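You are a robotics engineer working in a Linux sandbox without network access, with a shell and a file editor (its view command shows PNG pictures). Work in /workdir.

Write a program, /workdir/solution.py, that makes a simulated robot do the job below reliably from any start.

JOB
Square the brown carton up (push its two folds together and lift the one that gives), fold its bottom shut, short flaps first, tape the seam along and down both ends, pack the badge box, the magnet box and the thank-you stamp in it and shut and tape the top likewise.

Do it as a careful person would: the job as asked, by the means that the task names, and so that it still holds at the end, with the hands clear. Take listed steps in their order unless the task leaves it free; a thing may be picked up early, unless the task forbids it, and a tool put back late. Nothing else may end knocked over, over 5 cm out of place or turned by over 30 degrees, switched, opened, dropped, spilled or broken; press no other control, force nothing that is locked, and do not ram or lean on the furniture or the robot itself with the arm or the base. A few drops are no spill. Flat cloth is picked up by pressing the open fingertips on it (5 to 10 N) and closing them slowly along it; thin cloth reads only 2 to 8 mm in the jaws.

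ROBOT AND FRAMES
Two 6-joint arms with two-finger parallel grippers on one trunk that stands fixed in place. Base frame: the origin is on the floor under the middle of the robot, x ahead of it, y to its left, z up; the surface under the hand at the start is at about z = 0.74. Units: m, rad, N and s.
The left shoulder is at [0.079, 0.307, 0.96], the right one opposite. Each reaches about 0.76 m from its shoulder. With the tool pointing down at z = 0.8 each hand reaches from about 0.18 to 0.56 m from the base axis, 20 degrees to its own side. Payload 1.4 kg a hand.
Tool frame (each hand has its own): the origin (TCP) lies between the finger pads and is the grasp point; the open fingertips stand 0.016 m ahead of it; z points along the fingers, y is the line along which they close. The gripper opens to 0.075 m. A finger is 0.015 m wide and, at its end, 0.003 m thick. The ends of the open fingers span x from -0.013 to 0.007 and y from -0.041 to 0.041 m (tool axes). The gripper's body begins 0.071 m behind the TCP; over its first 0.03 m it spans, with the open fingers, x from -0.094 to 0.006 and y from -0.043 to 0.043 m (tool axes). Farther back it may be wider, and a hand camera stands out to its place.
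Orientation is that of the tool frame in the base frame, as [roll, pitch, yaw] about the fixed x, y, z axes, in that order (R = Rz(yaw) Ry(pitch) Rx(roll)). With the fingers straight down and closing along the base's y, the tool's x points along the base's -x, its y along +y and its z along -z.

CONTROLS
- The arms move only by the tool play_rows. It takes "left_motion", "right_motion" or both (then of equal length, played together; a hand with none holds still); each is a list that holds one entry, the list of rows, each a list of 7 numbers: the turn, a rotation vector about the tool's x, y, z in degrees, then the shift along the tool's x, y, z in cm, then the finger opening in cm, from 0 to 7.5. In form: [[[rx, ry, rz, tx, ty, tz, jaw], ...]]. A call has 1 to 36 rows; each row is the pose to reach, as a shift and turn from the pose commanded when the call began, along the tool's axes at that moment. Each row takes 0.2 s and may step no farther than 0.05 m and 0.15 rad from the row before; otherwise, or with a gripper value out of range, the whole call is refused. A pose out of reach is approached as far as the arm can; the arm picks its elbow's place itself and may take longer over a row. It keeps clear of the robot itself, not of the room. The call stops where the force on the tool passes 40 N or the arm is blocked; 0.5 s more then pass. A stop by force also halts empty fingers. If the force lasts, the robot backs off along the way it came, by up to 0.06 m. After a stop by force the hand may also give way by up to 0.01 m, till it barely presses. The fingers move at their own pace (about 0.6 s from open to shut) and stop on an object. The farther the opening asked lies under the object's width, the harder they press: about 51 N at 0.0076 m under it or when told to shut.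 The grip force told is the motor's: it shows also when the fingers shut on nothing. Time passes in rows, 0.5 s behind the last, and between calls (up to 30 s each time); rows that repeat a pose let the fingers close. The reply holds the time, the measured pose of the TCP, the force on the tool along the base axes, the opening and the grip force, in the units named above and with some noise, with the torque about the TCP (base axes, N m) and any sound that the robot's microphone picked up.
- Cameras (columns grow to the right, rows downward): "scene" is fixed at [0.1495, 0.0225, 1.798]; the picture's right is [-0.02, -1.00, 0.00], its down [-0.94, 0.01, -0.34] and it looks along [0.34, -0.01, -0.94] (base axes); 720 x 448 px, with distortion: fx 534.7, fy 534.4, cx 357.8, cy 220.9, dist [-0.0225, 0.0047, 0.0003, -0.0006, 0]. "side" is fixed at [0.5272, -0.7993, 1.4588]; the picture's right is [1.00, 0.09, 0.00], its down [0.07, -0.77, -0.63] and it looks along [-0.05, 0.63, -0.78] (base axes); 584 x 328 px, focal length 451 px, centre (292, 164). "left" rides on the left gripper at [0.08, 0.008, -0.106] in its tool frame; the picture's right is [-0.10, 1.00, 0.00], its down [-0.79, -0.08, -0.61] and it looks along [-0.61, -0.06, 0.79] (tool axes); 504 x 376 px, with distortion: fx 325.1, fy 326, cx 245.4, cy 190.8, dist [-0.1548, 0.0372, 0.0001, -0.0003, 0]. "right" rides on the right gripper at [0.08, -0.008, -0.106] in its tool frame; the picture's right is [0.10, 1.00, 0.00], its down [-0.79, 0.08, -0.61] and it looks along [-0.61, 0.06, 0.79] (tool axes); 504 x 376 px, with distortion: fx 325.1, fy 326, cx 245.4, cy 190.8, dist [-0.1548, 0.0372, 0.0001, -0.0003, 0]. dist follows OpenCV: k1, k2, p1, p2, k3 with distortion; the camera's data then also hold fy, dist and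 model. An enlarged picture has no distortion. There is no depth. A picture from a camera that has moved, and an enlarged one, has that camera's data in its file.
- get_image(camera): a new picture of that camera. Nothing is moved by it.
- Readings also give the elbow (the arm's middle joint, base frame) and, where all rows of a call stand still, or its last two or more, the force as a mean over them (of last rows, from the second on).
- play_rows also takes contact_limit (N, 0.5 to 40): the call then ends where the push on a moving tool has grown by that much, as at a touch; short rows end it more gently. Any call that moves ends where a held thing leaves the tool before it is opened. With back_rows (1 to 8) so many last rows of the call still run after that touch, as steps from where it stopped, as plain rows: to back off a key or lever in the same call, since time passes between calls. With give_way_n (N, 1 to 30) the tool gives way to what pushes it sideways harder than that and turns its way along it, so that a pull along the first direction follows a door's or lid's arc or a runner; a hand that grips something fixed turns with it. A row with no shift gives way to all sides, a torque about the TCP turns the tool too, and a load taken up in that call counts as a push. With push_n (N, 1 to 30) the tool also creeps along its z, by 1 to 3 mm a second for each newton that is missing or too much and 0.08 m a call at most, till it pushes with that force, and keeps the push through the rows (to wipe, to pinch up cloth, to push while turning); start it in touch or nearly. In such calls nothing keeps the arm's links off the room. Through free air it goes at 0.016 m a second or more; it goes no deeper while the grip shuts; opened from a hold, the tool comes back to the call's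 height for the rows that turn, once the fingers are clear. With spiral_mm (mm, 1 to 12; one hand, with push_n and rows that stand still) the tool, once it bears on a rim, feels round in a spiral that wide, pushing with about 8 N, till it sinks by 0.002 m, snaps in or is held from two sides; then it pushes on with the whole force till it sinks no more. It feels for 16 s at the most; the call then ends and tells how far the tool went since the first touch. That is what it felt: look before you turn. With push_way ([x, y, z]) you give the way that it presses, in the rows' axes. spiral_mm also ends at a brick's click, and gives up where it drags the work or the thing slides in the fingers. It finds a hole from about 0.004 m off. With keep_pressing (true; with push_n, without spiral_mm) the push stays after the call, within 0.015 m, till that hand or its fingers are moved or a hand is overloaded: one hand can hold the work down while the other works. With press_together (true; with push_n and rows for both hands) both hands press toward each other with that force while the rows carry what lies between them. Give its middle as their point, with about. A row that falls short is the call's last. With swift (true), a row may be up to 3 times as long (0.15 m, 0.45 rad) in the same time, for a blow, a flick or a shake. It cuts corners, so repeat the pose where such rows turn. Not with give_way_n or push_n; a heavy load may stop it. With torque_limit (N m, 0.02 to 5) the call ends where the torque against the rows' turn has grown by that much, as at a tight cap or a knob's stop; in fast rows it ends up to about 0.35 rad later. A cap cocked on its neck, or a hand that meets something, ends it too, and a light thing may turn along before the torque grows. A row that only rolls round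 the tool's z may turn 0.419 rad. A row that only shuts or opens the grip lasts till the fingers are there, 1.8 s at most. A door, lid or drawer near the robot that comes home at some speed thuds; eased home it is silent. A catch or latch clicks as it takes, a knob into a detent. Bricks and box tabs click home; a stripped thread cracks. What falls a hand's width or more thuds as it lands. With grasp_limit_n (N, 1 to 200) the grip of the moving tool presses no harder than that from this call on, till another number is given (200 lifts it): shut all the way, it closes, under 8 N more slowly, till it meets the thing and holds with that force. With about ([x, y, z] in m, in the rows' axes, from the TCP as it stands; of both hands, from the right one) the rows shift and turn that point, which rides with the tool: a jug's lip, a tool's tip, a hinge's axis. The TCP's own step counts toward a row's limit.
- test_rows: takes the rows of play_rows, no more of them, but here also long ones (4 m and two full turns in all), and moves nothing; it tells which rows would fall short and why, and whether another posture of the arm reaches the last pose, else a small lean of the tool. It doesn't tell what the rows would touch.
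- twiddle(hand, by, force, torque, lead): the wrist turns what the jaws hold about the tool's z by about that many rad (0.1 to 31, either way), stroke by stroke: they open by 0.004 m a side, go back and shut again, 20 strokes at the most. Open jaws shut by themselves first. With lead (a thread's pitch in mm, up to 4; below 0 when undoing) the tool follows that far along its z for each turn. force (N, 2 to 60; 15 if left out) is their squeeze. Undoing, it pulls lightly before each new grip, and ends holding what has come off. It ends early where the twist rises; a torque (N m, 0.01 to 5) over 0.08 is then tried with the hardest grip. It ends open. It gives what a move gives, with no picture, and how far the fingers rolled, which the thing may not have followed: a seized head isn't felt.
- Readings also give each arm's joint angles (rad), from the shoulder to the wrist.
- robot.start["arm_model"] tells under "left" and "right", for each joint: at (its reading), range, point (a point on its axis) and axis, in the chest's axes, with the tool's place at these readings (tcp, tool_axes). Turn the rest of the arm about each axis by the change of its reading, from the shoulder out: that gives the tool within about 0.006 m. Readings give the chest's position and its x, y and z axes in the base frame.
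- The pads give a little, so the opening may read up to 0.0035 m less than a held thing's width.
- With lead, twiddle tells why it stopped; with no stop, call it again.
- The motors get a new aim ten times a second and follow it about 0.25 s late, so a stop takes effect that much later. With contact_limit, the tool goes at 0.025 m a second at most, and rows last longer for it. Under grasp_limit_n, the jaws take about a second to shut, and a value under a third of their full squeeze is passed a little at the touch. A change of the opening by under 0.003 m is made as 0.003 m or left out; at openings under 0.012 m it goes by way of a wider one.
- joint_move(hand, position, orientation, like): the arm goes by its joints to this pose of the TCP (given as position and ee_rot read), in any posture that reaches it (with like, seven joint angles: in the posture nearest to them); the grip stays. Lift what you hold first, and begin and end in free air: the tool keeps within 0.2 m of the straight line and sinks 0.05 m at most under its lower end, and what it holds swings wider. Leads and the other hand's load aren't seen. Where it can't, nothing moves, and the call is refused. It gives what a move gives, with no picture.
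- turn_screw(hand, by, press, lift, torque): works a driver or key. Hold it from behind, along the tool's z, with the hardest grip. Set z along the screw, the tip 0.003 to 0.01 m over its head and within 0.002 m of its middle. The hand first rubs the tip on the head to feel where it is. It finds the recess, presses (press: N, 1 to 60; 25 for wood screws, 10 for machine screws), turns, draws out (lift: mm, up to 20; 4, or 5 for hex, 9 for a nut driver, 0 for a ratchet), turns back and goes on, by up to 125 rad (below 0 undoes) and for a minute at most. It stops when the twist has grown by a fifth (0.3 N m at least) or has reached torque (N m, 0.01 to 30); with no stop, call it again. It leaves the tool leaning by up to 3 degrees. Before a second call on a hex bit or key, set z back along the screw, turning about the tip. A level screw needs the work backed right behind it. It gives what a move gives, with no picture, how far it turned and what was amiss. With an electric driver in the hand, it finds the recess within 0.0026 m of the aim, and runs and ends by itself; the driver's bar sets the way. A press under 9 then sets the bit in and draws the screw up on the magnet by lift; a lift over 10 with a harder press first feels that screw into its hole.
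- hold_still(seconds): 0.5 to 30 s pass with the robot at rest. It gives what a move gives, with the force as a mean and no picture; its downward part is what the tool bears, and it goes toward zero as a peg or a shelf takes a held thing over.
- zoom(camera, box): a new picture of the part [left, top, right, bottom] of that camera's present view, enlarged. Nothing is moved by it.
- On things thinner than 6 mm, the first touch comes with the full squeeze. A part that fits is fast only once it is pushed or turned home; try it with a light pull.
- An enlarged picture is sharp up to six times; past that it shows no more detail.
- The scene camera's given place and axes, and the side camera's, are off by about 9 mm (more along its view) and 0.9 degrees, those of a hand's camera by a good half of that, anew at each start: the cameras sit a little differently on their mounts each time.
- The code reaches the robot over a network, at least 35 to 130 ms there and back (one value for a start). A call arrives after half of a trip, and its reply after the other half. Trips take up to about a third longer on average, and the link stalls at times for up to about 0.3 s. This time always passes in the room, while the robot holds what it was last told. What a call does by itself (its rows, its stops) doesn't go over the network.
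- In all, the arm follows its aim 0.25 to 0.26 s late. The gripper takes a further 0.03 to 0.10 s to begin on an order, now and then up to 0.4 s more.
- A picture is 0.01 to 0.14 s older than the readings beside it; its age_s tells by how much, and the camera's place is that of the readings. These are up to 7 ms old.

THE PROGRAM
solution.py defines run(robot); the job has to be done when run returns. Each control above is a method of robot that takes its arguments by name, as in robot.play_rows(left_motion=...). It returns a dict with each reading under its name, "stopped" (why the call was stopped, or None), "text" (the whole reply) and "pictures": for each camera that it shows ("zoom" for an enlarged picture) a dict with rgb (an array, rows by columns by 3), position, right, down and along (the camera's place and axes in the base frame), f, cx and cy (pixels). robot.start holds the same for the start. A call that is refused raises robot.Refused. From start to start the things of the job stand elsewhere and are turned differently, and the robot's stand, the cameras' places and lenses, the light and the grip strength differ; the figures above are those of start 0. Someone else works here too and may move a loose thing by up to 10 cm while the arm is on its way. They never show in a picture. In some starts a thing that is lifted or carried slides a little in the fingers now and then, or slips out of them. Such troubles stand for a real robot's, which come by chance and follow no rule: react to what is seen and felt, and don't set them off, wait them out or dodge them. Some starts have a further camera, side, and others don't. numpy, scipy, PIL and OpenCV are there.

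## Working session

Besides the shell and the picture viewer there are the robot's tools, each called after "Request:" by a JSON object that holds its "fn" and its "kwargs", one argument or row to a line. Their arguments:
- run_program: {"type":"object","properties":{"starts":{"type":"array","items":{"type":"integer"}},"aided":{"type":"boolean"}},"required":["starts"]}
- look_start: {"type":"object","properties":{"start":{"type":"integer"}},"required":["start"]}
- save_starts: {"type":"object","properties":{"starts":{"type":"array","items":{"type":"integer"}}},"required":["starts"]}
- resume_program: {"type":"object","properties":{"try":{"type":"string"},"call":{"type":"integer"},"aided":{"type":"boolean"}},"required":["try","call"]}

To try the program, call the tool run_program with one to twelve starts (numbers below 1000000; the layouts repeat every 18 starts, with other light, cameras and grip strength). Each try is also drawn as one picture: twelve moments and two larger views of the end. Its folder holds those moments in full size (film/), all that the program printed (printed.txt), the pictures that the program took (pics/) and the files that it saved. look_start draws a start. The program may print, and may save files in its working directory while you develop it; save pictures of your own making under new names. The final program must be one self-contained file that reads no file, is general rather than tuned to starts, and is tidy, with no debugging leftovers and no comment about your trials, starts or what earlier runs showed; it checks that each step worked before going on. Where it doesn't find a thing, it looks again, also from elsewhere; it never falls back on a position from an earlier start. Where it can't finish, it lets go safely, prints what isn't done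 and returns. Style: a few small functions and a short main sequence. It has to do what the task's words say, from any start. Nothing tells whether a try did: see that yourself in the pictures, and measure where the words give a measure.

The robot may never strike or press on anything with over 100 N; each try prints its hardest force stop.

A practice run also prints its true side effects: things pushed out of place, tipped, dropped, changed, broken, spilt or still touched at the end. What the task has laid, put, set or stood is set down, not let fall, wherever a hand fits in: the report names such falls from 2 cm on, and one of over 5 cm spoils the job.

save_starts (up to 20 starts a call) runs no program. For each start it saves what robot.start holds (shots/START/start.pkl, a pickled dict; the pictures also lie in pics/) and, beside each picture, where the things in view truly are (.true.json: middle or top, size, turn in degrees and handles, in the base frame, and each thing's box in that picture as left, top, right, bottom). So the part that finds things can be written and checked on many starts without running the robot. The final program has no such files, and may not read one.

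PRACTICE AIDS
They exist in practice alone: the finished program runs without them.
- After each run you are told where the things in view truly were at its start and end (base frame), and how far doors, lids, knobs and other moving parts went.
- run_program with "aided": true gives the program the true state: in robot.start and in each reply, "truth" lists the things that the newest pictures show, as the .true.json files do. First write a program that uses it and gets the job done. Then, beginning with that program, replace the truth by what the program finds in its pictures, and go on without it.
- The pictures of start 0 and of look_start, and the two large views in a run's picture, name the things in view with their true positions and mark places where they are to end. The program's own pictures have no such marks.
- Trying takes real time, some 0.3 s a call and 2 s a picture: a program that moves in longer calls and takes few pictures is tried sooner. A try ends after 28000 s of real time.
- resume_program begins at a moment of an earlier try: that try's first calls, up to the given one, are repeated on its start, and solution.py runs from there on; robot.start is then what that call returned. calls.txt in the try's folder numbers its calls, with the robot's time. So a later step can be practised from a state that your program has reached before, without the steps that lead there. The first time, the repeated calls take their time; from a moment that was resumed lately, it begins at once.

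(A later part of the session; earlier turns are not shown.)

View /workdir/v/m.png

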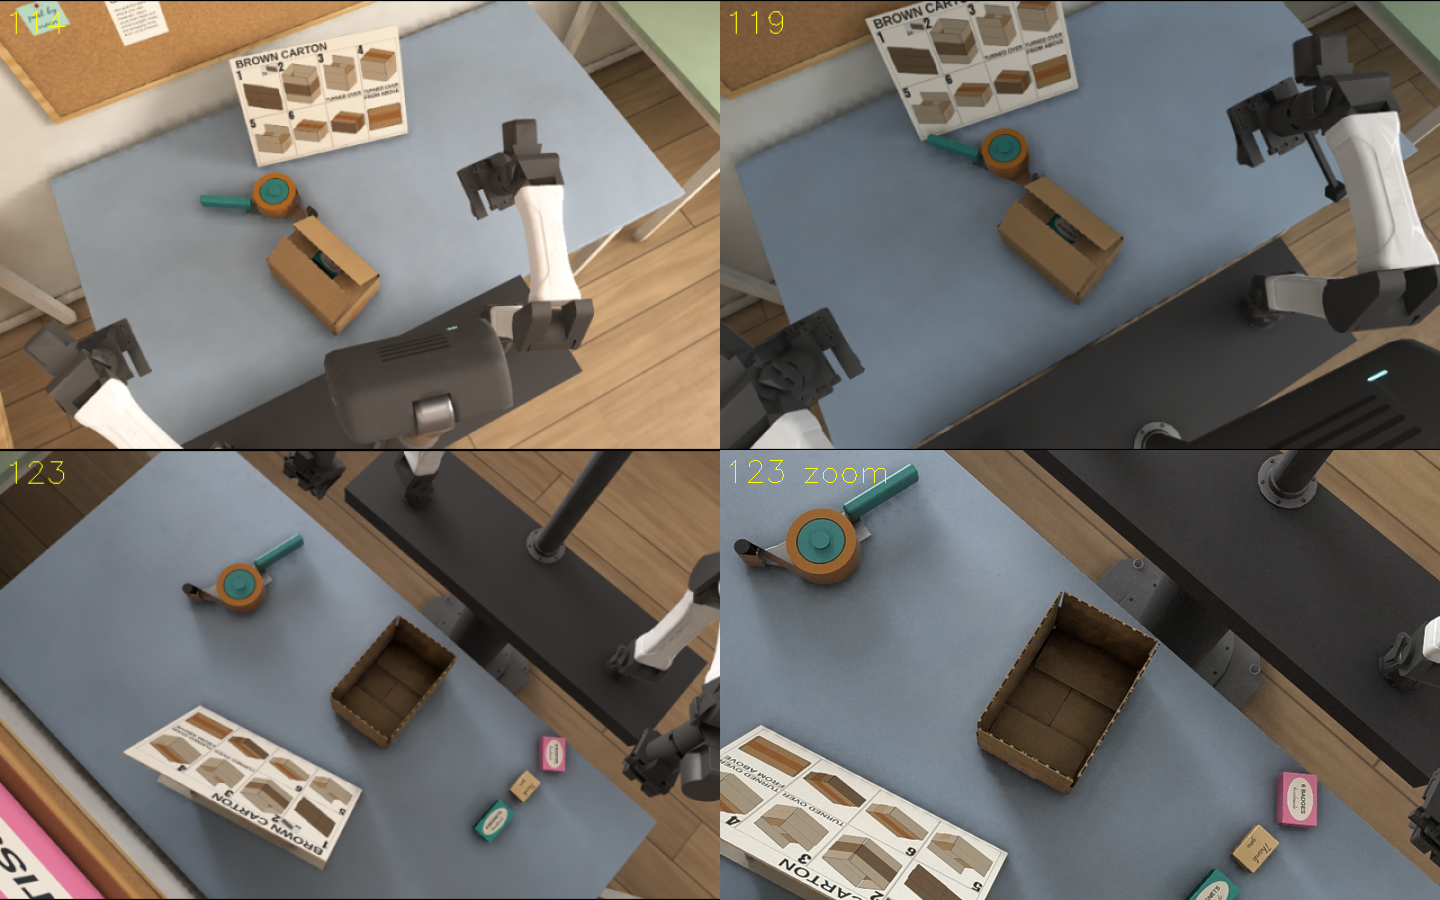

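```bash
cd /workdir && wc -l src/* solution.py && cat src/8_tape.py
```

```text
   393 src/1_base.py
   215 src/2_see.py
   141 src/3_look.py
   139 src/4_items.py
   128 src/5_square.py
   195 src/6_stand.py
    78 src/7_fold.py
   408 src/8_tape.py
    38 src/8_turn.py
    77 src/8_u_pack.py
    55 src/9_main.py
  1849 solution.py
  3716 total


# ---- the tape gun

ROLLER, GUN_ROLL, HANDLE_END = np.array([[0.1415, -0.051, 0.003], [0.034, 0.008, 0], [-0.11, -0.017, 0]])
GUN_GRIP = np.array([-0.05, -0.017, 0]), frame(lean(X, 35), Y)
GUN_PARTS = np.array([cuboid([-0.09, -0.017, 0], np.eye(3), (0.127, 0.021, 0.028))]
                     + [cuboid(GUN_ROLL, turn(angle * DEG * Z), (0.106, 0.014, 0.048)) for angle in range(0, 180, 15)])
GUN_NOSE = cuboid(ROLLER, np.eye(3), (0.026, 0.026, 0.05))[None]
CLEAR_SPOT = np.array([0.38, -0.48, TABLE])
Rest = namedtuple('Rest', 'roll pitch height')
RIGHT_SIDE_UP, UPSIDE_DOWN = Rest(0, 0, 0.029), Rest(180, -3, 0.027)
ON_EDGE = Rest(90, -6, 0.047), Rest(-90, -21, 0.049), Rest(-90, 48, 0.087)
RESTS = RIGHT_SIDE_UP, UPSIDE_DOWN, *ON_EDGE


def gun_turn(yaw, pitch, roll):
    return turn(yaw * Z) @ turn(pitch * DEG * Y) @ turn(roll * DEG * X)


def lying_gun(x, y, yaw, rest=RIGHT_SIDE_UP, parts=GUN_PARTS):
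    return [x, y, TABLE + rest.height] + parts @ gun_turn(yaw, rest.pitch, rest.roll).T


def gun_grasp(arm, place, R=GUN_GRIP[1].T, handle=ZERO):
    """The aim that holds the lying gun, rolled about its handle as far as the arm needs to reach it."""
    grip = lying_gun(*place, parts=GUN_GRIP[0])
    return arm.reachable(touch(grip, gun_turn(place[2], 0, roll) @ R.T, tip=handle)
                         for roll in sorted(range(-30, 31, 3), key=abs))


def teal_handle(view, place, rest=RIGHT_SIDE_UP, end=-0.145):
    """How much of the handle shows where it should, if the gun lies so."""
    handle = np.linspace([[end, -0.025, 0], [end, -0.009, 0]], [[-0.045, -0.025, 0], [-0.045, -0.009, 0]])
    return sample(view.mask('teal'), view.project(lying_gun(*place, rest, handle))).mean()


def spot_gun(view, near=np.array([0.42, -0.5]), span=0.3):
    place = spot(view, lying_gun, 'brown or teal', near, span, np.arange(-90, 91, 6) * DEG)
    return place if place is not None and teal_handle(view, place, end=-0.1) > 0.4 else None


def find_fallen_gun(rig):
    """The way in which the gun lies, and its x, y and yaw."""
    views, best = list(views_around(rig, rig.right)), []
    rig.rest()
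    for rest in RESTS:
        parts = np.concatenate([GUN_PARTS, GUN_NOSE]) if rest in ON_EDGE else GUN_PARTS
        shape, fits = partial(lying_gun, rest=rest, parts=parts), []
        refine = partial(fit, shape=shape, colour='brown or teal', doubt=[0.01, 0.01, 0.15], reaches=CLOSE, gap=0.005)
        for view, yaws in product(views, np.arange(-180, 180, 6).reshape(2, -1) * DEG):
            score, place = search(view, shape, 'brown or teal', np.array([0.4, -0.45]), 0.3, yaws)
            found = refine([view], guess=place)
            fits.append((score + found.seen + teal_handle(view, found.x, rest), found.x))
        score, place = max(fits, key=lambda found: found[0])
        best.append((score + 5 * refine(views, guess=place).seen, rest, place))
    score, rest, place = max(best, key=lambda found: found[0])
    note('fallen', rest[:2], place * [1000, 1000, 1 / DEG], np.round([f[0] for f in best], 2), D['T'].get('teal tape gun'))  #dev
    check(score > 2.4, 'the tape gun is nowhere to be seen')
    return rest, place


def take_gun(rig, way, force, width):
    """Begins a way that leads from above the gun to a part of this width, and closes the fingers on that."""
    check(way, 'the tape gun is out of reach')
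    rig.travel({rig.right: way[0]})
    rig.settle([rig.right])
    rig.go(rig.right, way[1], step=0.015)
    rig.grip([rig.right], 0, rows=5, grasp_limit_n=force)
    check(abs(rig.right.gap - width) < 0.011, 'the tape gun is not in the fingers')


def tip_gun(rig, rest, place):
    """Takes the gun that stands on edge by its roll, draws it to a clear spot, and tips it onto its side plate."""
    arm, hub = rig.right, gun_turn(place[2], rest.pitch, rest.roll)[:, 2]
    roll = lying_gun(*place, rest, GUN_ROLL)

    def ways():
        for most, yaw, side, tilt in product((90, 45, 0), (0, 30, -30), (1, -1), (0, 12, -12, 24, 36)):
            R, level = (frame(lean(heading(place[2]), tilt - 0.7 * rest.pitch + lowered), side * hub)
                        for lowered in (0, max(rest.pitch, 0)))
            swing = turn(np.clip(wrap(yaw * DEG - place[2]), -most * DEG, most * DEG) * Z)
            edge, lever = CLEAR_SPOT + 0.04 * swing @ hub, roll - on_table(roll) + 0.027 * hub - 0.02 * level[:, 2]
            tipped = [Aim(edge + T @ lever + up * Z, T @ level) for angle, up in ((0, 0.012), (30, 0.004), (55, 0))
                      for T in [swing @ turn(angle * DEG * cross(hub, Z))]]
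            yield [*(Aim(roll - back * R[:, 2] + up * Z, R, jaw)
                     for back, up, jaw in ((0.09, 0.02, OPEN), (0.02, 0, OPEN), (0.02, 0.012, None))), *tipped]

    way = arm.easiest(ways(), 0.08, -0.1, above=0.005)
    take_gun(rig, way, 30, 0.053)
    rig.go(arm, *way[2:], step=0.015, swing=0.07)
    let_go(rig, arm, OPEN)
    rig.shift({arm: -0.09 * arm.aim.R[:, 2]}, step=0.02)


def draw_gun(rig, rest, place):
    """Draws the lying gun to a clear spot by its handle, and turns it to point away from the robot."""
    arm = rig.right

    def ways():
        for most, side, tilt in product((130, 90, 45, 0), (1, -1), (0, 20, -10, -20, 35)):
            R = frame(lean(heading(place[2]), tilt), side * heading(place[2] + np.pi / 2))
            grip = lying_gun(*place, rest, GUN_GRIP[0] + 0.001 * (tilt - 35) * X) + 0.014 * Z
            turned = turn(np.clip(-wrap(place[2]), -most * DEG, most * DEG) * Z) @ R
            yield [Aim(grip + 0.08 * Z, R, OPEN), Aim(grip, R), Aim(grip + 0.004 * Z, R),
                   Aim(on_table(CLEAR_SPOT - 0.02 * X, grip[2] + 0.004 - TABLE), turned)]

    way = arm.easiest(ways(), 0.08, -0.1, above=0.005)
    take_gun(rig, way, 200, 0.026)
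    rig.go(arm, *way[2:], step=0.015)
    let_go(rig, arm, OPEN)
    rig.shift({arm: 0.08 * Z})


def turn_gun(rig, rest, place):
    """Lifts the gun by the end of its handle, so loosely that it swings down, and lays it down right side up."""
    arm, across = rig.right, gun_turn(place[2], 0, rest.roll)[:, 1]
    end = lying_gun(*place, rest, HANDLE_END)
    laying = (0.13, 0.3), (0.13, 0.26), (0.06, 0.25), (-0.02, 0.21), (-0.08, 0.12), (-0.09, 0.031)

    def ways():
        for yaw, side, low, high in product(np.radians([0, 25, -25, 50, -50]), (1, -1), (0, 20, -12, 40),
                                            (0, 20, -20, 40, -40)):
            R, lifted = (frame(lean(heading(place[2]), tilt), side * across) for tilt in (low, high))
            arc = [Aim(CLEAR_SPOT + ahead * heading(yaw) + height * Z,
                       frame(lean(heading(yaw), 15 + 70 * height), side * heading(yaw + np.pi / 2)))
                   for ahead, height in laying]
            hanging = Aim(on_table(0.7 * end + 0.3 * CLEAR_SPOT, 0.3), lifted)
            yield [Aim(end + 0.08 * Z, R, OPEN), Aim(end, R), hanging, *arc]

    way = arm.easiest(ways(), 0.08, -0.03, above=0.005)
    take_gun(rig, way, GENTLE, 0.026)
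    arm.taken_from, arm.weight, arm.weight_at = way[-1], 4.0, ZERO
    rig.go(arm, way[2], step=0.02, hold=0)
    rig.travel({arm: way[3]}, hold=2)
    rig.go(arm, *way[4:], step=0.015)
    arm.weight = 0.0
    let_go(rig, arm, OPEN)
    rig.shift({arm: 0.08 * Z})


def right_gun(rig):
    """Sees to it that the gun lies right side up and handy again after a mishap."""
    for _ in range(6):
        rest, place = find_fallen_gun(rig)
        if rest is RIGHT_SIDE_UP and abs(place[2]) < 65 * DEG and rig.right.ease([gun_grasp(rig.right, place)]) > -0.1:
            rig.places['tape gun'] = place
            return
        handy = norm(on_table(lying_gun(*place, rest, HANDLE_END)) - CLEAR_SPOT) < 0.1
        (tip_gun if rest in ON_EDGE else turn_gun if rest is UPSIDE_DOWN and handy else draw_gun)(rig, rest, place)
    raise Trouble('the tape gun could not be righted')


class Gun:
    """The tape gun in the right hand: its place and turn there, and where it belongs on the table."""

    def __init__(self, rig):
        self.rig, self.arm, self.twist = rig, rig.right, 4 * DEG
        self.p, self.R = -GUN_GRIP[0] @ GUN_GRIP[1], GUN_GRIP[1].T
        if rig.gun_astray:
            right_gun(rig)
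        rig.gun_astray = True
        reach_for(rig, 'tape gun', self.arm, spot_gun, self.plan)
        rig.grip([self.arm], 0, rows=4, grasp_limit_n=200)
        check(0.015 < self.arm.gap < 0.037, 'the tape gun is not in the fingers')
        self.home = rig.places.setdefault('gun home', rig.places['tape gun'])
        self.p = self.p + (self.arm.aim.p - self.arm.pose()[0]) @ self.arm.aim.R * [1, 0, 1]
        self.arm.weight, self.arm.weight_at = 5.0, self.p + self.R @ (0.008 * X)
        self.arm.taken_from = self.lying(self.home)
        grasp = self.lying(rig.places['tape gun'])
        rig.go(self.arm, self.arm.above(grasp, 0.03), self.arm.above(grasp, 0.15), step=0.02, hold=0)
        check(self.arm.gap < 0.027, 'the tape gun sits askew in the fingers')

    def plan(self, place):
        grasp = self.lying(place)
        return self.arm, (Aim(grasp.p - 0.1 * grasp.R[:, 2], grasp.R, OPEN), grasp)

    def lying(self, place):
        return gun_grasp(self.arm, place, self.R, self.p + self.R @ GUN_GRIP[0])

    def roller(self):
        return self.arm.point(self.p + self.R @ ROLLER)

    def over(self, box, u, z, slope, force=ZERO, v=0.0):
        """The aim that has the roller at u and z by the seam, with the handle raised by slope towards the robot."""
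        yaw = box.place[2] + np.interp(u, [-0.1, 0.122], [self.twist, -5 * DEG])
        R = turn(yaw * Z) @ turn(slope * DEG * Y) @ turn(90 * DEG * X)
        return touch(box.at(u, v, z), R @ self.R.T, force, tip=self.p + self.R @ ROLLER)

    def choose_twist(self, box):
        """Twists the gun just enough for the wrist to reach the near wall; more brings the camera to the shoulder."""
        for self.twist in np.arange(9) * DEG:
            if self.arm.motors(self.over(box, -END, DEPTH, 41, 5.5 * box.u))[1] > 0.07:
                return

    def measure(self):
        """Holds the gun low over bare table and finds how it has come to sit in the fingers."""
        self.rig.travel({self.arm: self.over(Box([0.41, -0.25, 17 * DEG], 0.8), 0, 0, 48)}, hold=2)
        p, R = self.arm.pose()

        def held(*x):
            turned = turn(self.R @ x[3:]) @ self.R
            return self.p + self.R @ (GUN_GRIP[0] + x[:3]) - turned @ GUN_GRIP[0], turned

        def shape(*x):
            return p + (held(*x)[0] + GUN_PARTS @ held(*x)[1].T) @ R.T

        found = fit([self.rig.overview(p, 0.45)], shape, 'brown or teal', np.zeros(6),
                    [0.005, 0.004, 0.005, 0.02, 0.08, 0.02], (0.025, 0.02, 0.012, 0.006, 0.004, 0.003), gap=0.005)
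        note('held', np.round(found.x * ([1000] * 3 + [1 / DEG] * 3), 1), round(found.seen, 2), round(found.matched, 2))  #dev
        check(self.arm.gap > 0.015, 'the tape gun has slipped')
        if found.seen > 0.35 and found.matched > 0.6:
            self.p, self.R = held(*found.x * [0, 0, 1, 0, 1, 0])
            self.arm.taken_from = self.lying(self.home)


# ---- taping

END, TOP, DEPTH = 0.126, 0.013, -0.064
FAR_STRAY = -0.0055  # The stretched arm carries the gun left of where it reads.
FINGER_EDGE = TIP + 0.004 * X


def pressing(box, u, z, force, yaw, tilt):
    """The left hand's open fingers on the top, one each side of the seam."""
    towards = turn(-yaw * DEG * Z) @ box.u
    return touch(box.at(u, 0, z), frame(lean(towards, tilt), cross(Z, towards)), -force * Z, OPEN, FINGER_EDGE)


def hold_flaps(rig, box):
    """Presses both long flaps shut near the robot's end, and then leans the hand out of the gun's way."""
    arm, hand, shifts = rig.left, partial(pressing, box, -0.04), [rig.flap_shift]

    def on_flaps(angle):
        """The hand turns as it goes down, so that its fingertips come in towards the seam with the flaps."""
        apart = min((WIDTH / 2 - 0.055 * np.sin(angle * DEG)) / 0.039, 0.97)
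        force = np.interp(angle, [min(np.mean(box.long_flaps), 82), 90], [0, 14])
        return hand(0.002 + 0.055 * np.cos(angle * DEG), force, np.arccos(apart) / DEG, 20)

    rig.travel({arm: hand(0.09, 0, 14, 20)})
    rig.go(arm, on_flaps(10)._replace(p=on_flaps(10).p + shifts[0]), step=0.015)
    rig.settle([arm])
    for aims in ([*map(on_flaps, (42, 50, 58, 66))], [*map(on_flaps, (74, 82, 90))], [hand(0.002, 15, 60, 30)],
                 [hand(0.002, 16, 60, 40)], [hand(0.002, 18, 60, 49)]):
        rig.go(arm, *(aim._replace(p=aim.p + shifts[-1]) for aim in aims), step=0.007, swing=0.07)
        miss = aims[-1].p + aims[-1].R @ FINGER_EDGE - arm.point(FINGER_EDGE)
        shifts.append(np.clip(shifts[-1] + 0.6 * miss, -0.01, 0.01) * [1, 1, 0])
        rig.flap_shift = shifts[1]  # A finger that misses its flap lets the other flap push the hand aside.
        check(abs(miss[2]) < 0.015 and abs(miss @ box.v) < 0.017, 'the long flaps do not go down')


def leave_flaps(rig, box):
    p, R = rig.left.pose()
    rig.go(rig.left, Aim(p + 0.006 * box.v + 0.016 * Z, R), rows=3, hold=0)
    rig.go(rig.left, Aim(p + 0.1 * box.v + 0.025 * Z, R), Aim(p + 0.22 * box.v + 0.08 * (box.u + Z), R), hold=0)


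def hold_far_end(rig, box):
    rig.travel({rig.left: pressing(box, 0.04, 0.06, 0, 42, 26)})
    for z, force in (0.03, 0), (0.012, 0), (0.001, 4), (0.001, 19):
        rig.go(rig.left, pressing(box, 0.04, z, force, 42, 26), step=0.015, rows=2)
        check(rig.left.point(FINGER_EDGE)[2] < box.c[2] + z + 0.012, 'a long flap has come up')


class Taping:
    """Guides the gun's roller round the carton. It rolls freely, so it may not press on the corners."""

    def __init__(self, rig, gun, box):
        self.rig, self.gun, self.box = rig, gun, box
        self.drag, self.hand, self.felt = ZERO, None, None

    def roll(self, u, z, slope, normal=ZERO, force=0.0, tolerance=0.008, give=0.03):
        """Rolls on to u and z, pressing on the face with this normal, which is then taken to be where it is felt."""
        rig, box, v = self.rig, self.box, np.interp(u, [0.09, 0.12], [-0.002, FAR_STRAY])
        for _ in range(5):
            self.drag = self.drag - (self.drag @ normal) * normal
            leg = {rig.right: self.gun.over(box, u, z, slope, self.drag - force * normal, v)}
            if self.hand:
                leg[rig.left] = self.hand._replace(wrench=self.hand.wrench + np.r_[force * self.brace, ZERO])
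            rig.move([leg], step=0.006 if force else 0.012, swing=0.05, rows=2)
            check(rig.right.gap > 0.015, 'the tape gun has slipped')
            note('gun', self.gun, box, round(1000 * u), round(1000 * z), round(force, 1), np.round([box.u, box.v, Z] @ self.drag, 1))  #dev
            miss = box.at(u, v, z) - self.gun.roller()
            beyond = miss @ normal
            stray = miss - beyond * normal
            check(abs(beyond) < give, 'the roller does not bear on the carton')
            box.c = box.c - beyond * normal
            if abs(beyond) < 0.003:
                self.drag = np.clip(self.drag + 60 * stray, -2, 2)
            if norm(stray) < tolerance:
                break
        check(norm(stray) < 0.015, 'the roller does not follow the carton')

    def glide(self, u, z, slope, tolerance=0.012):
        self.drag = 0.5 * self.drag
        self.roll(u, z, slope, tolerance=tolerance)

    def follow(self):
        """Looks where the carton has got to, allowing for how much farther than seen the far wall was felt."""
        seen = follow_box(self.rig, self.box)
        if seen:
            if self.felt is None:
                self.felt = np.clip(0.75 * (self.box.c - seen.c) @ seen.u, -0.008, 0.012)
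            seen.c = seen.c + self.felt * seen.u
            self.box = seen

    def far_wall(self):
        rig, gun, box = self.rig, self.gun, self.box
        rig.go(gun.arm, gun.over(box, 0.09, 0.04, 62), step=0.02, hold=0)
        self.roll(0.09, TOP, 62, Z, 2)
        rig.go(gun.arm, gun.over(box, 0.09, 0.04, 62), gun.over(box, 0.15, 0.04, 68),
               gun.over(box, 0.147, DEPTH, 80, v=FAR_STRAY), step=0.02, swing=0.07, hold=0)
        self.hand, self.brace = rig.left.aim, 0.45 * box.u
        self.glide(END + 0.01, DEPTH, 80, 0.005)
        self.roll(END, DEPTH, 80, box.u, 2)
        self.roll(END, DEPTH, 80, box.u, 5)
        self.drag = self.drag + 0.7 * Z
        for z, slope in ((-0.051, 79), (-0.038, 76), (-0.025, 72), (-0.013, 68)):
            self.roll(END, z, slope, box.u, 5, 0.005)
        self.glide(END + 0.003, -0.008, 66)
        self.hand = None
        self.glide(END + 0.003, 0.026, 62)
        self.glide(0.1, 0.024, 62, 0.004)
        self.roll(0.1, TOP, 62, Z, 2.5, 0.004)

    def seam(self, start, end):
        for u in np.linspace(start, end, 1 + int((start - end) / 0.012)):
            self.roll(u, TOP, np.interp(u, [-0.1, 0.06], [53, 62]), Z, np.interp(u, [0.03, 0.06], [7, 10]))

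    def near_wall(self):
        rig, box = self.rig, self.box
        hold_far_end(rig, box)
        self.gun.choose_twist(box)
        with suppress(Trouble):  # It may run over the corner by itself.
            self.roll(-0.098, TOP, 52, Z, 6, 0.003, give=0.008)
            self.glide(-0.098, TOP + 0.004, 52)
            self.glide(-END - 0.012, TOP + 0.004, 48, 0.008)
        self.glide(-END - 0.01, -0.017, 42, 0.004)
        self.hand, self.brace = rig.left.aim, -0.45 * box.u
        self.roll(-END, -0.017, 41, -box.u, 2.5, 0.004)
        for z in np.linspace(-0.017, DEPTH, 5):
            with suppress(OutOfReach):
                self.roll(-END, z, 41, -box.u, 5.5, 0.005)

    def cut(self):
        """Tips the gun until the blade cuts, and takes it away."""
        rig, gun, box = self.rig, self.gun, self.box
        rig.heard.clear()
        with suppress(Trouble):
            for slope in (48, 53, 58, 63):
                self.roll(-END - 0.0008 * (slope - 46), DEPTH, slope, -box.u, 5, 0.014)
                if 'snap' in ' '.join(rig.heard):
                    break
        rig.move([{rig.left: self.hand, gun.arm: gun.over(box, -0.148, DEPTH, slope)}], step=0.006, rows=3, hold=0)
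        rig.move([{rig.left: Aim(self.hand.p + 0.01 * Z, self.hand.R), gun.arm: gun.over(box, -0.15, -0.01, 57)},
                  {rig.left: Aim(self.hand.p + 0.06 * Z, self.hand.R), gun.arm: gun.over(box, -0.145, 0.04, 60)}],
                 step=0.02, hold=0)


def lay_tape(rig, gun):
    box = find_box(rig)
    hold_flaps(rig, box)
    box = follow_box(rig, box)
    check(box and (np.abs(box.place - WORK_PLACES[rig.upright]) < [0.02, 0.025, 7 * DEG]).all(), 'the carton has moved')
    gun.measure()
    rig.travel({gun.arm: gun.over(box, 0.06, 0.06, 50, v=-0.2)}, {gun.arm: gun.over(box, 0.09, 0.08, 55, v=-0.1)})
    taping = Taping(rig, gun, box)
    taping.far_wall()
    taping.seam(0.1, 0.075)
    leave_flaps(rig, box)
    taping.follow()
    taping.seam(0.062, -0.09)
    taping.follow()
    taping.near_wall()
    taping.cut()
    rig.rest()


def bare_length(view, box, start, end):
    """How much of the line from start to end looks like the card beside it, and so has no tape on it."""
    line = np.linspace(start, end, int(norm(end - start) / 0.002))[:, None]
    colours = np.dstack([view.warm, 2 * view.green, 0.7 * np.log(view.light)]).astype(np.float32)
    band = line + np.outer(np.linspace(-0.01, 0.01, 9), box.v)
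    middle, *sides = (np.median(sample(colours, view.project(band + v * box.v)), 1) for v in (0, 0.05, -0.05))
    contrast = np.linalg.norm(np.maximum(middle - sides, [-np.inf, -np.inf, 0]), axis=2).min(0)
    return 0.002 * (contrast < 0.08).sum()


def check_tape(rig):
    """Looks at the seam from above, and at each end with a hand's camera."""
    box = find_box(rig)
    bare = [bare_length(rig.overview(box.c, 0.35), box, box.at(-0.106, 0, 0), box.at(0.106, 0, 0))]
    walls = {arm: box.at(arm.side * (LENGTH / 2 + CARD), 0, 0) for arm in rig.arms}
    rig.travel({arm: gaze(wall - 0.03 * Z, box.at(arm.side * 0.21, arm.side * 0.15, 0.11), 30)
                for arm, wall in walls.items()}, hold=1)
    bare += [bare_length(rig.look(arm), box, wall - 0.008 * Z, wall - 0.044 * Z) for arm, wall in walls.items()]
    rig.rest()
    note('bare', np.round(bare, 3))  #dev
    check(max(bare) < 0.007, 'the tape has a gap')


def tape(rig):
    """Tapes the far end, the seam and the near end in one run, and puts the gun back."""
    fold_long_flaps(rig)
    lay_tape(rig, Gun(rig))
    put_back(rig, rig.right)
    rig.places['tape gun'], rig.gun_astray = rig.places.pop('gun home'), False
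    check_tape(rig)
```

View /workdir/v/m.png

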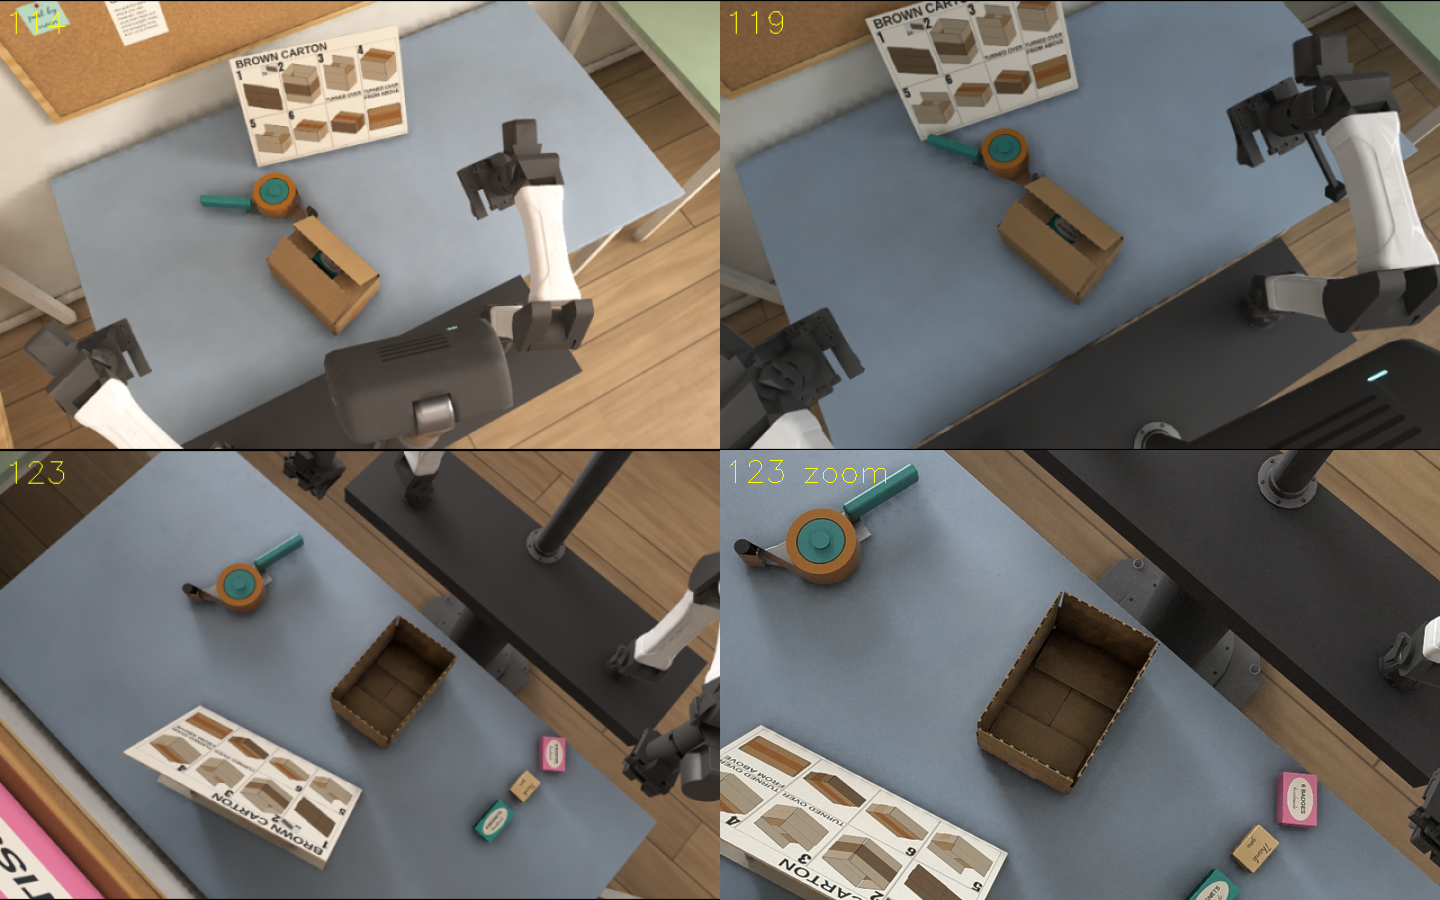

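```bash
cd /workdir && cat src/1_base.py
```

```text
"""Squares up a flat carton, folds and tapes its bottom, turns it over, packs it, and folds and tapes its top."""
from collections import namedtuple
from contextlib import suppress
from functools import partial
from itertools import product

import cv2
import numpy as np
from scipy.spatial.transform import Rotation

X, Y, Z = np.eye(3)
ZERO = np.zeros(3)
DEG = np.pi / 180
TABLE = 0.74


class Trouble(Exception):
    """A step did not go as planned."""


class OutOfReach(Trouble):
    """An arm has stopped short of where it was sent."""


def check(condition, trouble):
    if not condition:
        raise Trouble(trouble)


# ---- geometry

def turn(vector):
    return cv2.Rodrigues(np.asarray(vector, float))[0]


def turn_of(R):
    return cv2.Rodrigues(R)[0].ravel()


def norm(vector):
    return float(np.linalg.norm(vector))


def unit(vector):
    return np.asarray(vector, float) / norm(vector)


def cross(a, b):
    return np.array([a[1] * b[2] - a[2] * b[1], a[2] * b[0] - a[0] * b[2], a[0] * b[1] - a[1] * b[0]])


def heading(yaw):
    return np.array([np.cos(yaw), np.sin(yaw), 0])


def wrap(angle, period=2 * np.pi):
    return (angle + period / 2) % period - period / 2


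def frame(z, y):
    """The tool orientation that points along z and closes as nearly as it can along y."""
    z = unit(z)
    y = unit(y - z * (y @ z))
    return np.column_stack([cross(y, z), y, z])


def lean(towards, degrees):
    """Straight down, tipped towards a level direction."""
    return unit(towards) * np.sin(degrees * DEG) - Z * np.cos(degrees * DEG)


def between(a, b, share):
    return a[0] + (b[0] - a[0]) * share, a[1] @ turn(turn_of(a[1].T @ b[1]) * share)


# ---- the arms

Aim = namedtuple('Aim', 'p R jaw wrench', defaults=(None, np.zeros(6)))
OPEN = 0.075
TIP = np.array([0, 0, 0.016])
HAND_OUTLINE = np.array([[0.1, 0, -0.106], [-0.094, 0.043, -0.071], [-0.094, -0.043, -0.071], [0.006, 0.043, -0.071],
                         [0.006, -0.043, -0.071], [-0.044, 0.04, -0.166], [-0.044, -0.04, -0.166]])
JOINT_LOW = np.array([-2.583, -1.536, 0.035, -1.536, 0.035, -2.059])
JOINT_HIGH = np.array([3.019, 2.059, 3.054, 1.536, 3.107, 2.059])
JOINT_STIFFNESS = np.array([80, 80, 80, 10, 10, 10])
JOINT_FRICTION = np.radians([0.3, 1.3, 1.0, 1.2, 0.95, 0.85])
JOINT_FLEX = np.radians([0.03, 0.05, 0.1, 0.35, 0.6, 1.3])
# How far an arm may differ from its readings: joint zeros, joint flex, shoulder place and turn, camera place and turn.
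ARM_DOUBT = np.r_[np.radians([0.7, 1, 1, 3, 1.2, 2]), 0.5 * JOINT_FLEX, [0.008] * 3, [0.007] * 3, [0.004] * 3,
                  [0.006] * 3]
WRIST = np.array([0.044, 0, 0.1663])
FLANGE = turn(-90 * DEG * X)
UPPER_ARM, FOREARM, ELBOW_BEND = 0.264, np.hypot(0.06, 0.245), np.arctan2(0.06, 0.245)


def touch(point, R, force=ZERO, jaw=None, tip=TIP):
    """The aim that brings the tool's point tip to point and pushes with force there."""
    lever = R @ tip
    return Aim(point - lever, R, jaw, np.r_[force, cross(lever, force)])


def platform_room(p, R):
    """How far a hand is clear of the robot's platform, and the way that leads out of it."""
    points = p + HAND_OUTLINE @ R.T
    rooms = np.column_stack([points[:, 0] - 0.173, np.abs(points[:, 1]) - 0.43, points[:, 2] - 0.869])
    tightest = rooms[rooms.max(1).argmin()]
    return tightest.max(), np.eye(3)[tightest.argmax()] * [1, np.sign(p[1]), 1]


class Arm:
    """One arm: its kinematics, how it truly deviates from them, and what it was last told."""

    def __init__(self, name, side):
        self.name, self.side = name, side
        self.mirror = np.diag([1.0, -side, 1.0])
        self.shoulder = np.array([0.06, 0.3 * side, 0.96])
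        self.home = Aim(np.array([0.28, 0.38 * side, 1.06]), frame(lean(X, 25), Y))
        self.error = np.zeros(len(ARM_DOUBT))
        self.weight, self.weight_at, self.taken_from = 0.0, ZERO, None
        self.lead = np.zeros(6)
        self.read = self.sent = self.aim = self.gap = None

    def chain(self, q):
        """The ideal tool pose at these joint angles, with the joints' places and axes."""
        R = turn(q[0] * Z)
        places, axes = [ZERO, 0.02 * R[:, 0]], [Z] + [R[:, 1]] * 3
        for angle, link in zip(q[1:4], ([0, 0, UPPER_ARM], [-0.06, 0, 0.245], [0, 0, 0.074])):
            R = R @ turn(angle * Y)
            places.append(places[-1] + R @ link)
        axes.append(R[:, 0])
        R = R @ turn(q[4] * X)
        axes.append(R[:, 1])
        R = self.mirror @ R @ turn(q[5] * Y) @ FLANGE @ self.mirror
        places = np.array(places + places[-1:]) @ self.mirror + self.shoulder
        return places[-1] + R @ WRIST, R, places, -self.side * np.array(axes) @ self.mirror

    def solve(self, p, R):
        """The ideal joint angles for a tool pose, and how far the arm is from full stretch, where it shakes."""
        w = self.mirror @ (p - R @ WRIST - self.shoulder)
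        q1 = np.arctan2(w[1], w[0])
        M = turn(-q1 * Z) @ self.mirror @ R @ self.mirror
        q5, pitch = np.arccos(np.clip(M[1, 2], -1, 1)), (np.arctan2(M[0, 2], M[2, 2]) + 1) % (2 * np.pi) - 1
        M = (turn(pitch * Y) @ turn(q5 * X)).T @ M @ FLANGE.T
        out, up = np.hypot(w[0], w[1]) - 0.02 - 0.074 * np.sin(pitch), w[2] - 0.074 * np.cos(pitch)
        cosine = (out ** 2 + up ** 2 - UPPER_ARM ** 2 - FOREARM ** 2) / (2 * UPPER_ARM * FOREARM)
        bend = np.arccos(np.clip(cosine, -1, 1))
        q2 = np.arctan2(out, up) - np.arctan2(FOREARM * np.sin(bend), UPPER_ARM + FOREARM * np.cos(bend))
        q3 = bend + ELBOW_BEND
        q = np.array([q1, q2, q3, pitch - q2 - q3, q5, np.arctan2(M[0, 2], M[0, 0])])
        return q, UPPER_ARM + FOREARM - np.hypot(out, up)

    def torques(self, q, wrench):
        """Joint torques from the arm's own weight, and those that carry its load and push with wrench."""
        p, R, places, axes = self.chain(q)
        centres = np.array([ZERO, (places[1] + places[2]) / 2, (places[2] + places[3]) / 2, (places[3] + places[4]) / 2,
                            places[4] + 0.02 * R[:, 2], p + R @ [-0.03, 0, -0.09]])
        weights = 9.81 * np.array([[0], [1.2], [1.0], [0.45], [0.4], [0.7]])
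        levers = np.cumsum((weights * centres)[::-1], 0)[::-1] - np.cumsum(weights[::-1], 0)[::-1] * places
        force = wrench[:3] + self.weight * Z
        moment = wrench[3:] + cross(R @ self.weight_at, self.weight * Z)
        return (axes * np.cross(levers, -Z)).sum(1), (axes * (np.cross(p - places, force) + moment)).sum(1)

    def slack(self, q, wrench, error):
        """How far the links stand from the motors' angles."""
        own, work = self.torques(q, wrench)
        return error[:6] + (JOINT_FLEX + error[6:12]) * (own - work)

    def actual(self, q, wrench, error):
        """The true tool pose at these motor angles."""
        p, R = self.chain(q + self.slack(q, wrench, error))[:2]
        tilt = turn(error[15:18])
        return self.shoulder + error[12:15] + tilt @ (p - self.shoulder), tilt @ R

    def motors(self, aim):
        """The motor angles that truly reach an aim, and the room left to the arm's limits."""
        tilt = turn(-self.error[15:18])
        q, reach = self.solve(self.shoulder + tilt @ (aim.p - self.shoulder - self.error[12:15]), tilt @ aim.R)
        q = q - self.slack(q, aim.wrench, self.error)
        return q, min((q - JOINT_LOW).min(), (JOINT_HIGH - q).min(), 20 * (reach - 0.009))

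    def ease(self, aims, above=0.0):
        """How comfortably these aims can be reached, clear of the table and the robot's platform."""
        rooms = []
        for aim in aims:
            q, room = self.motors(aim)
            lowest = (aim.p + HAND_OUTLINE @ aim.R.T)[:, 2].min()
            rooms += [room, 8 * platform_room(*self.command(q, aim.wrench))[0], 8 * (lowest - TABLE - above)]
        return min(rooms)

    def easiest(self, plans, enough=0.15, least=-np.inf, above=0.0):
        """The first of these lists of aims that is easy enough, or else the easiest; None if all are too hard."""
        best = None
        for plan in plans:
            ease = self.ease(plan, above)
            if ease > least:
                best, least = plan, ease
            if ease >= enough:
                break
        return best

    def reachable(self, aims):
        """The first of these aims that is within reach, or else the one that is most nearly so."""
        return max(aims, key=lambda aim: min(self.motors(aim)[1], 0))

    def above(self, aim, height):
        """An aim higher up; and nearer the shoulder, if the arm is stretched."""
        inwards = unit((self.shoulder - aim.p) * [1, 1, 0])
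        return self.reachable(Aim(aim.p + height * (Z + slant * inwards), aim.R) for slant in (0, 0.6))

    def pose(self):
        return self.actual(self.read, self.aim.wrench, self.error)

    def point(self, tip=TIP):
        p, R = self.pose()
        return p + R @ tip

    def command(self, q, wrench):
        """The pose to ask for, so that the soft, sticky joints come to q and push with wrench."""
        q = q + self.lead + self.torques(q, wrench)[1] / JOINT_STIFFNESS
        return self.chain(np.clip(q, JOINT_LOW + 0.005, JOINT_HIGH - 0.005))[:2]

    def row(self, q, wrench, jaw):
        p, R = self.command(q, wrench)
        room, way_out = platform_room(p, R)
        return p - min(room, 0) * way_out, R, jaw

    def rows_to(self, aim, step, swing):
        joints = np.abs(self.motors(aim)[0] - self.motors(self.aim)[0]).max()
        angle = norm(turn_of(self.aim.R.T @ aim.R))
        return int(np.ceil(max(norm(aim.p - self.aim.p) / step, angle / swing, joints / 0.2)))

    def track(self, aim, count, by_joints):
        """The rows that lead to an aim, each a little ahead of the joints' friction."""
        start, aim = self.aim, aim._replace(jaw=self.aim.jaw if aim.jaw is None else aim.jaw)
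        first = previous = self.motors(start)[0]
        last, rows = self.motors(aim)[0], []
        for share in np.arange(1, count + 1) / count:
            wrench = start.wrench + (aim.wrench - start.wrench) * share
            q, room = self.motors(Aim(*between(start, aim, share), None, wrench))
            if by_joints or room < -0.05 or np.abs(q - previous).max() > 0.6:
                q = first + (last - first) * share
            self.lead = np.clip(self.lead + 6 * (q - previous), np.minimum(self.lead, -JOINT_FRICTION),
                                np.maximum(self.lead, JOINT_FRICTION))
            rows.append(self.row(q, wrench, aim.jaw))
            previous = q
        self.aim = aim
        return rows

    def nudge(self):
        """Rows that take out what the joints' friction has left of the way to the aim."""
        q = self.motors(self.aim)[0]
        miss = q - self.read
        pull = self.lead + miss
        lead = np.where((pull * miss > 0) & (np.abs(pull) > 0.7 * JOINT_FRICTION), pull,
                        0.9 * JOINT_FRICTION * np.sign(miss))
        self.lead = np.where(np.abs(miss) > 0.12 * JOINT_FRICTION, lead, self.lead)
        return [self.row(q, self.aim.wrench, self.aim.jaw)] * 2

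    def forget_aim(self):
        """Takes the place where the arm stands as its aim."""
        self.sent, self.lead = self.chain(self.read)[:2], np.zeros(6)
        self.aim = Aim(*self.actual(self.read, np.zeros(6), self.error), self.aim.jaw if self.aim else self.gap)


class Rig:
    """The robot's two arms and its cameras, and what is known of the things on the table."""

    def __init__(self, robot):
        self.robot = robot
        self.left, self.right = self.arms = Arm('left', 1), Arm('right', -1)
        self.scene_error = np.zeros(6)
        self.table_colour, self.heard, self.places = {}, [], {}
        self.upright, self.short_flaps, self.flap_shift, self.packed, self.gun_astray = False, 0, ZERO, [], False
        self.scene = View(robot.start['pictures']['scene'])
        self.take_in(robot.start)
        for arm in self.arms:
            arm.forget_aim()

    def take_in(self, reply):
        for arm in self.arms:
            R = Rotation.from_euler('xyz', reply[arm.name + '_ee_rot']).as_matrix()
            joints = np.array(reply[arm.name + '_joint angles'])[[0, 1, 3, 4, 5, 6]]
            solved = arm.solve(np.array(reply[arm.name + '_position']), R)[0]
            arm.read = solved if np.abs(solved - joints).max() < 0.006 else joints
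            arm.gap = reply[arm.name + '_finger_gap']
        self.heard.append(str(reply.get('heard', '')))

    def send(self, plan, **options):
        """Plays rows of (position, orientation, jaw) for each arm in plan."""
        rows, last = {arm: [] for arm in plan}, {arm: arm.sent for arm in plan}
        for goals in zip(*plan.values()):
            count = 1 + int(max(max(norm(p - last[arm][0]) / 0.048, norm(turn_of(last[arm][1].T @ R)) / 0.145)
                                for arm, (p, R, _) in zip(plan, goals)))
            for arm, goal in zip(plan, goals):
                rows[arm] += [(*between(last[arm], goal, (i + 1) / count), goal[2]) for i in range(count)]
                last[arm] = goal
        total = len(next(iter(rows.values())))
        for part in np.array_split(np.arange(total), -(-total // 36)):
            motions = {}
            for arm in plan:
                p0, R0 = arm.sent
                motions[arm.name + '_motion'] = [[
                    np.r_[turn_of(R0.T @ R) / DEG, 100 * R0.T @ (p - p0), np.clip(100 * jaw, 0, 7.5)].tolist()
                    for p, R, jaw in rows[arm][part[0]:part[-1] + 1]]]
                arm.sent = rows[arm][part[-1]][:2]
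            reply = self.robot.play_rows(**motions, **options)
            self.take_in(reply)
            short = next((key for key in reply if 'out of reach' in key), None)
            if reply['stopped'] or short:
                for arm in self.arms if reply['stopped'] else plan:
                    arm.forget_aim()
                    with suppress(self.robot.Refused):
                        self.swing(arm, arm.aim)
                raise Trouble(reply['stopped']) if reply['stopped'] else OutOfReach(short)

    def move(self, legs, step=0.03, swing=0.1, rows=1, hold=1, by_joints=False):
        """Moves through legs, each a dict that gives some arms their next aim."""
        plan = {arm: [] for leg in legs for arm in leg}
        for leg in legs:
            count = max(rows, *(arm.rows_to(aim, step, swing) for arm, aim in leg.items()))
            for arm in plan:
                plan[arm] += arm.track(leg.get(arm, arm.aim), count, by_joints)
        self.send({arm: rows + rows[-1:] * hold for arm, rows in plan.items()})

    def go(self, arm, *aims, **pace):
        self.move([{arm: aim} for aim in aims], **pace)

    def travel(self, *legs, hold=0):
        self.move(legs, step=0.045, swing=0.14, hold=hold, by_joints=True)

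    def swing(self, arm, aim):
        """Lets the robot find its own way through free air; this also renews what the arm was last told."""
        q, arm.lead = arm.motors(aim)[0], np.zeros(6)
        p, R = arm.command(q, aim.wrench)
        reply = self.robot.joint_move(hand=arm.name, position=p.tolist(), like=np.insert(q, 2, 0).tolist(),
                                      orientation=Rotation.from_matrix(R).as_euler('xyz').tolist())
        arm.sent, arm.aim = (p, R), aim._replace(jaw=arm.aim.jaw)
        self.take_in(reply)

    def withdraw(self):
        """Stops pushing, and lifts the hands clear of whatever they were at."""
        poses = {arm: arm.pose() for arm in self.arms if norm(arm.aim.p - arm.home.p) > 0.01}
        height = max([0.02] + [0.98 - p[2] for p, _ in poses.values()])
        for back, up in ((0, 0), (0.02, 0.02), (0.02, height)) if poses else ():
            with suppress(Trouble):
                self.move([{arm: Aim(p - back * R[:, 2] + up * Z, R) for arm, (p, R) in poses.items()}], rows=3)

    def shift(self, shifts, **pace):
        """Moves arms by so much from their aims, pushing no more."""
        self.move([{arm: Aim(arm.aim.p + by, arm.aim.R) for arm, by in shifts.items()}], **{'hold': 0, **pace})

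    def grip(self, arms, jaw, rows=3, **options):
        for arm in arms:
            arm.aim = arm.aim._replace(jaw=jaw)
        for _ in range(2):
            with suppress(OutOfReach):
                return self.send({arm: [(*arm.sent, jaw)] * rows for arm in arms}, **options)

    def settle(self, arms, tolerance=0.002):
        for _ in range(2):
            plan = {arm: arm.nudge() for arm in arms
                    if norm(arm.pose()[0] - arm.aim.p) > tolerance and arm.motors(arm.aim)[1] > -0.15}
            if plan:
                self.send(plan)

    def span(self):
        return norm(self.left.point() - self.right.point())

    def rest(self):
        """Brings the hands up and aside, out of the scene camera's way."""
        leg = {arm: arm.home for arm in self.arms if norm(arm.aim.p - arm.home.p) > 0.01}
        if leg:
            self.travel(leg)

    def look(self, arm):
        """A picture from a hand's camera."""
        view = View(self.robot.get_image(camera=arm.name)['pictures'][arm.name], self.table_colour.get(arm.name))
        self.table_colour[arm.name] = view.table
        view.ride_on(arm)
        return view

    def overview(self, point=None, size=0.5):
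        """A picture from the scene camera, enlarged around point if one is given."""
        if point is None:
            picture = self.robot.get_image(camera='scene')['pictures']['scene']
        else:
            middle, half = self.scene.project(point), self.scene.K[0, 0] * size / 2 / norm(point - self.scene.p)
            box = np.clip([middle - half, middle + half], 0, self.scene.warm.shape[::-1]).ravel()
            picture = self.robot.zoom(camera='scene', box=[int(edge) for edge in box])['pictures']['zoom']
        view = View(picture, self.scene.table)
        view.p, view.R = view.placed(self.scene_error)
        return view
```

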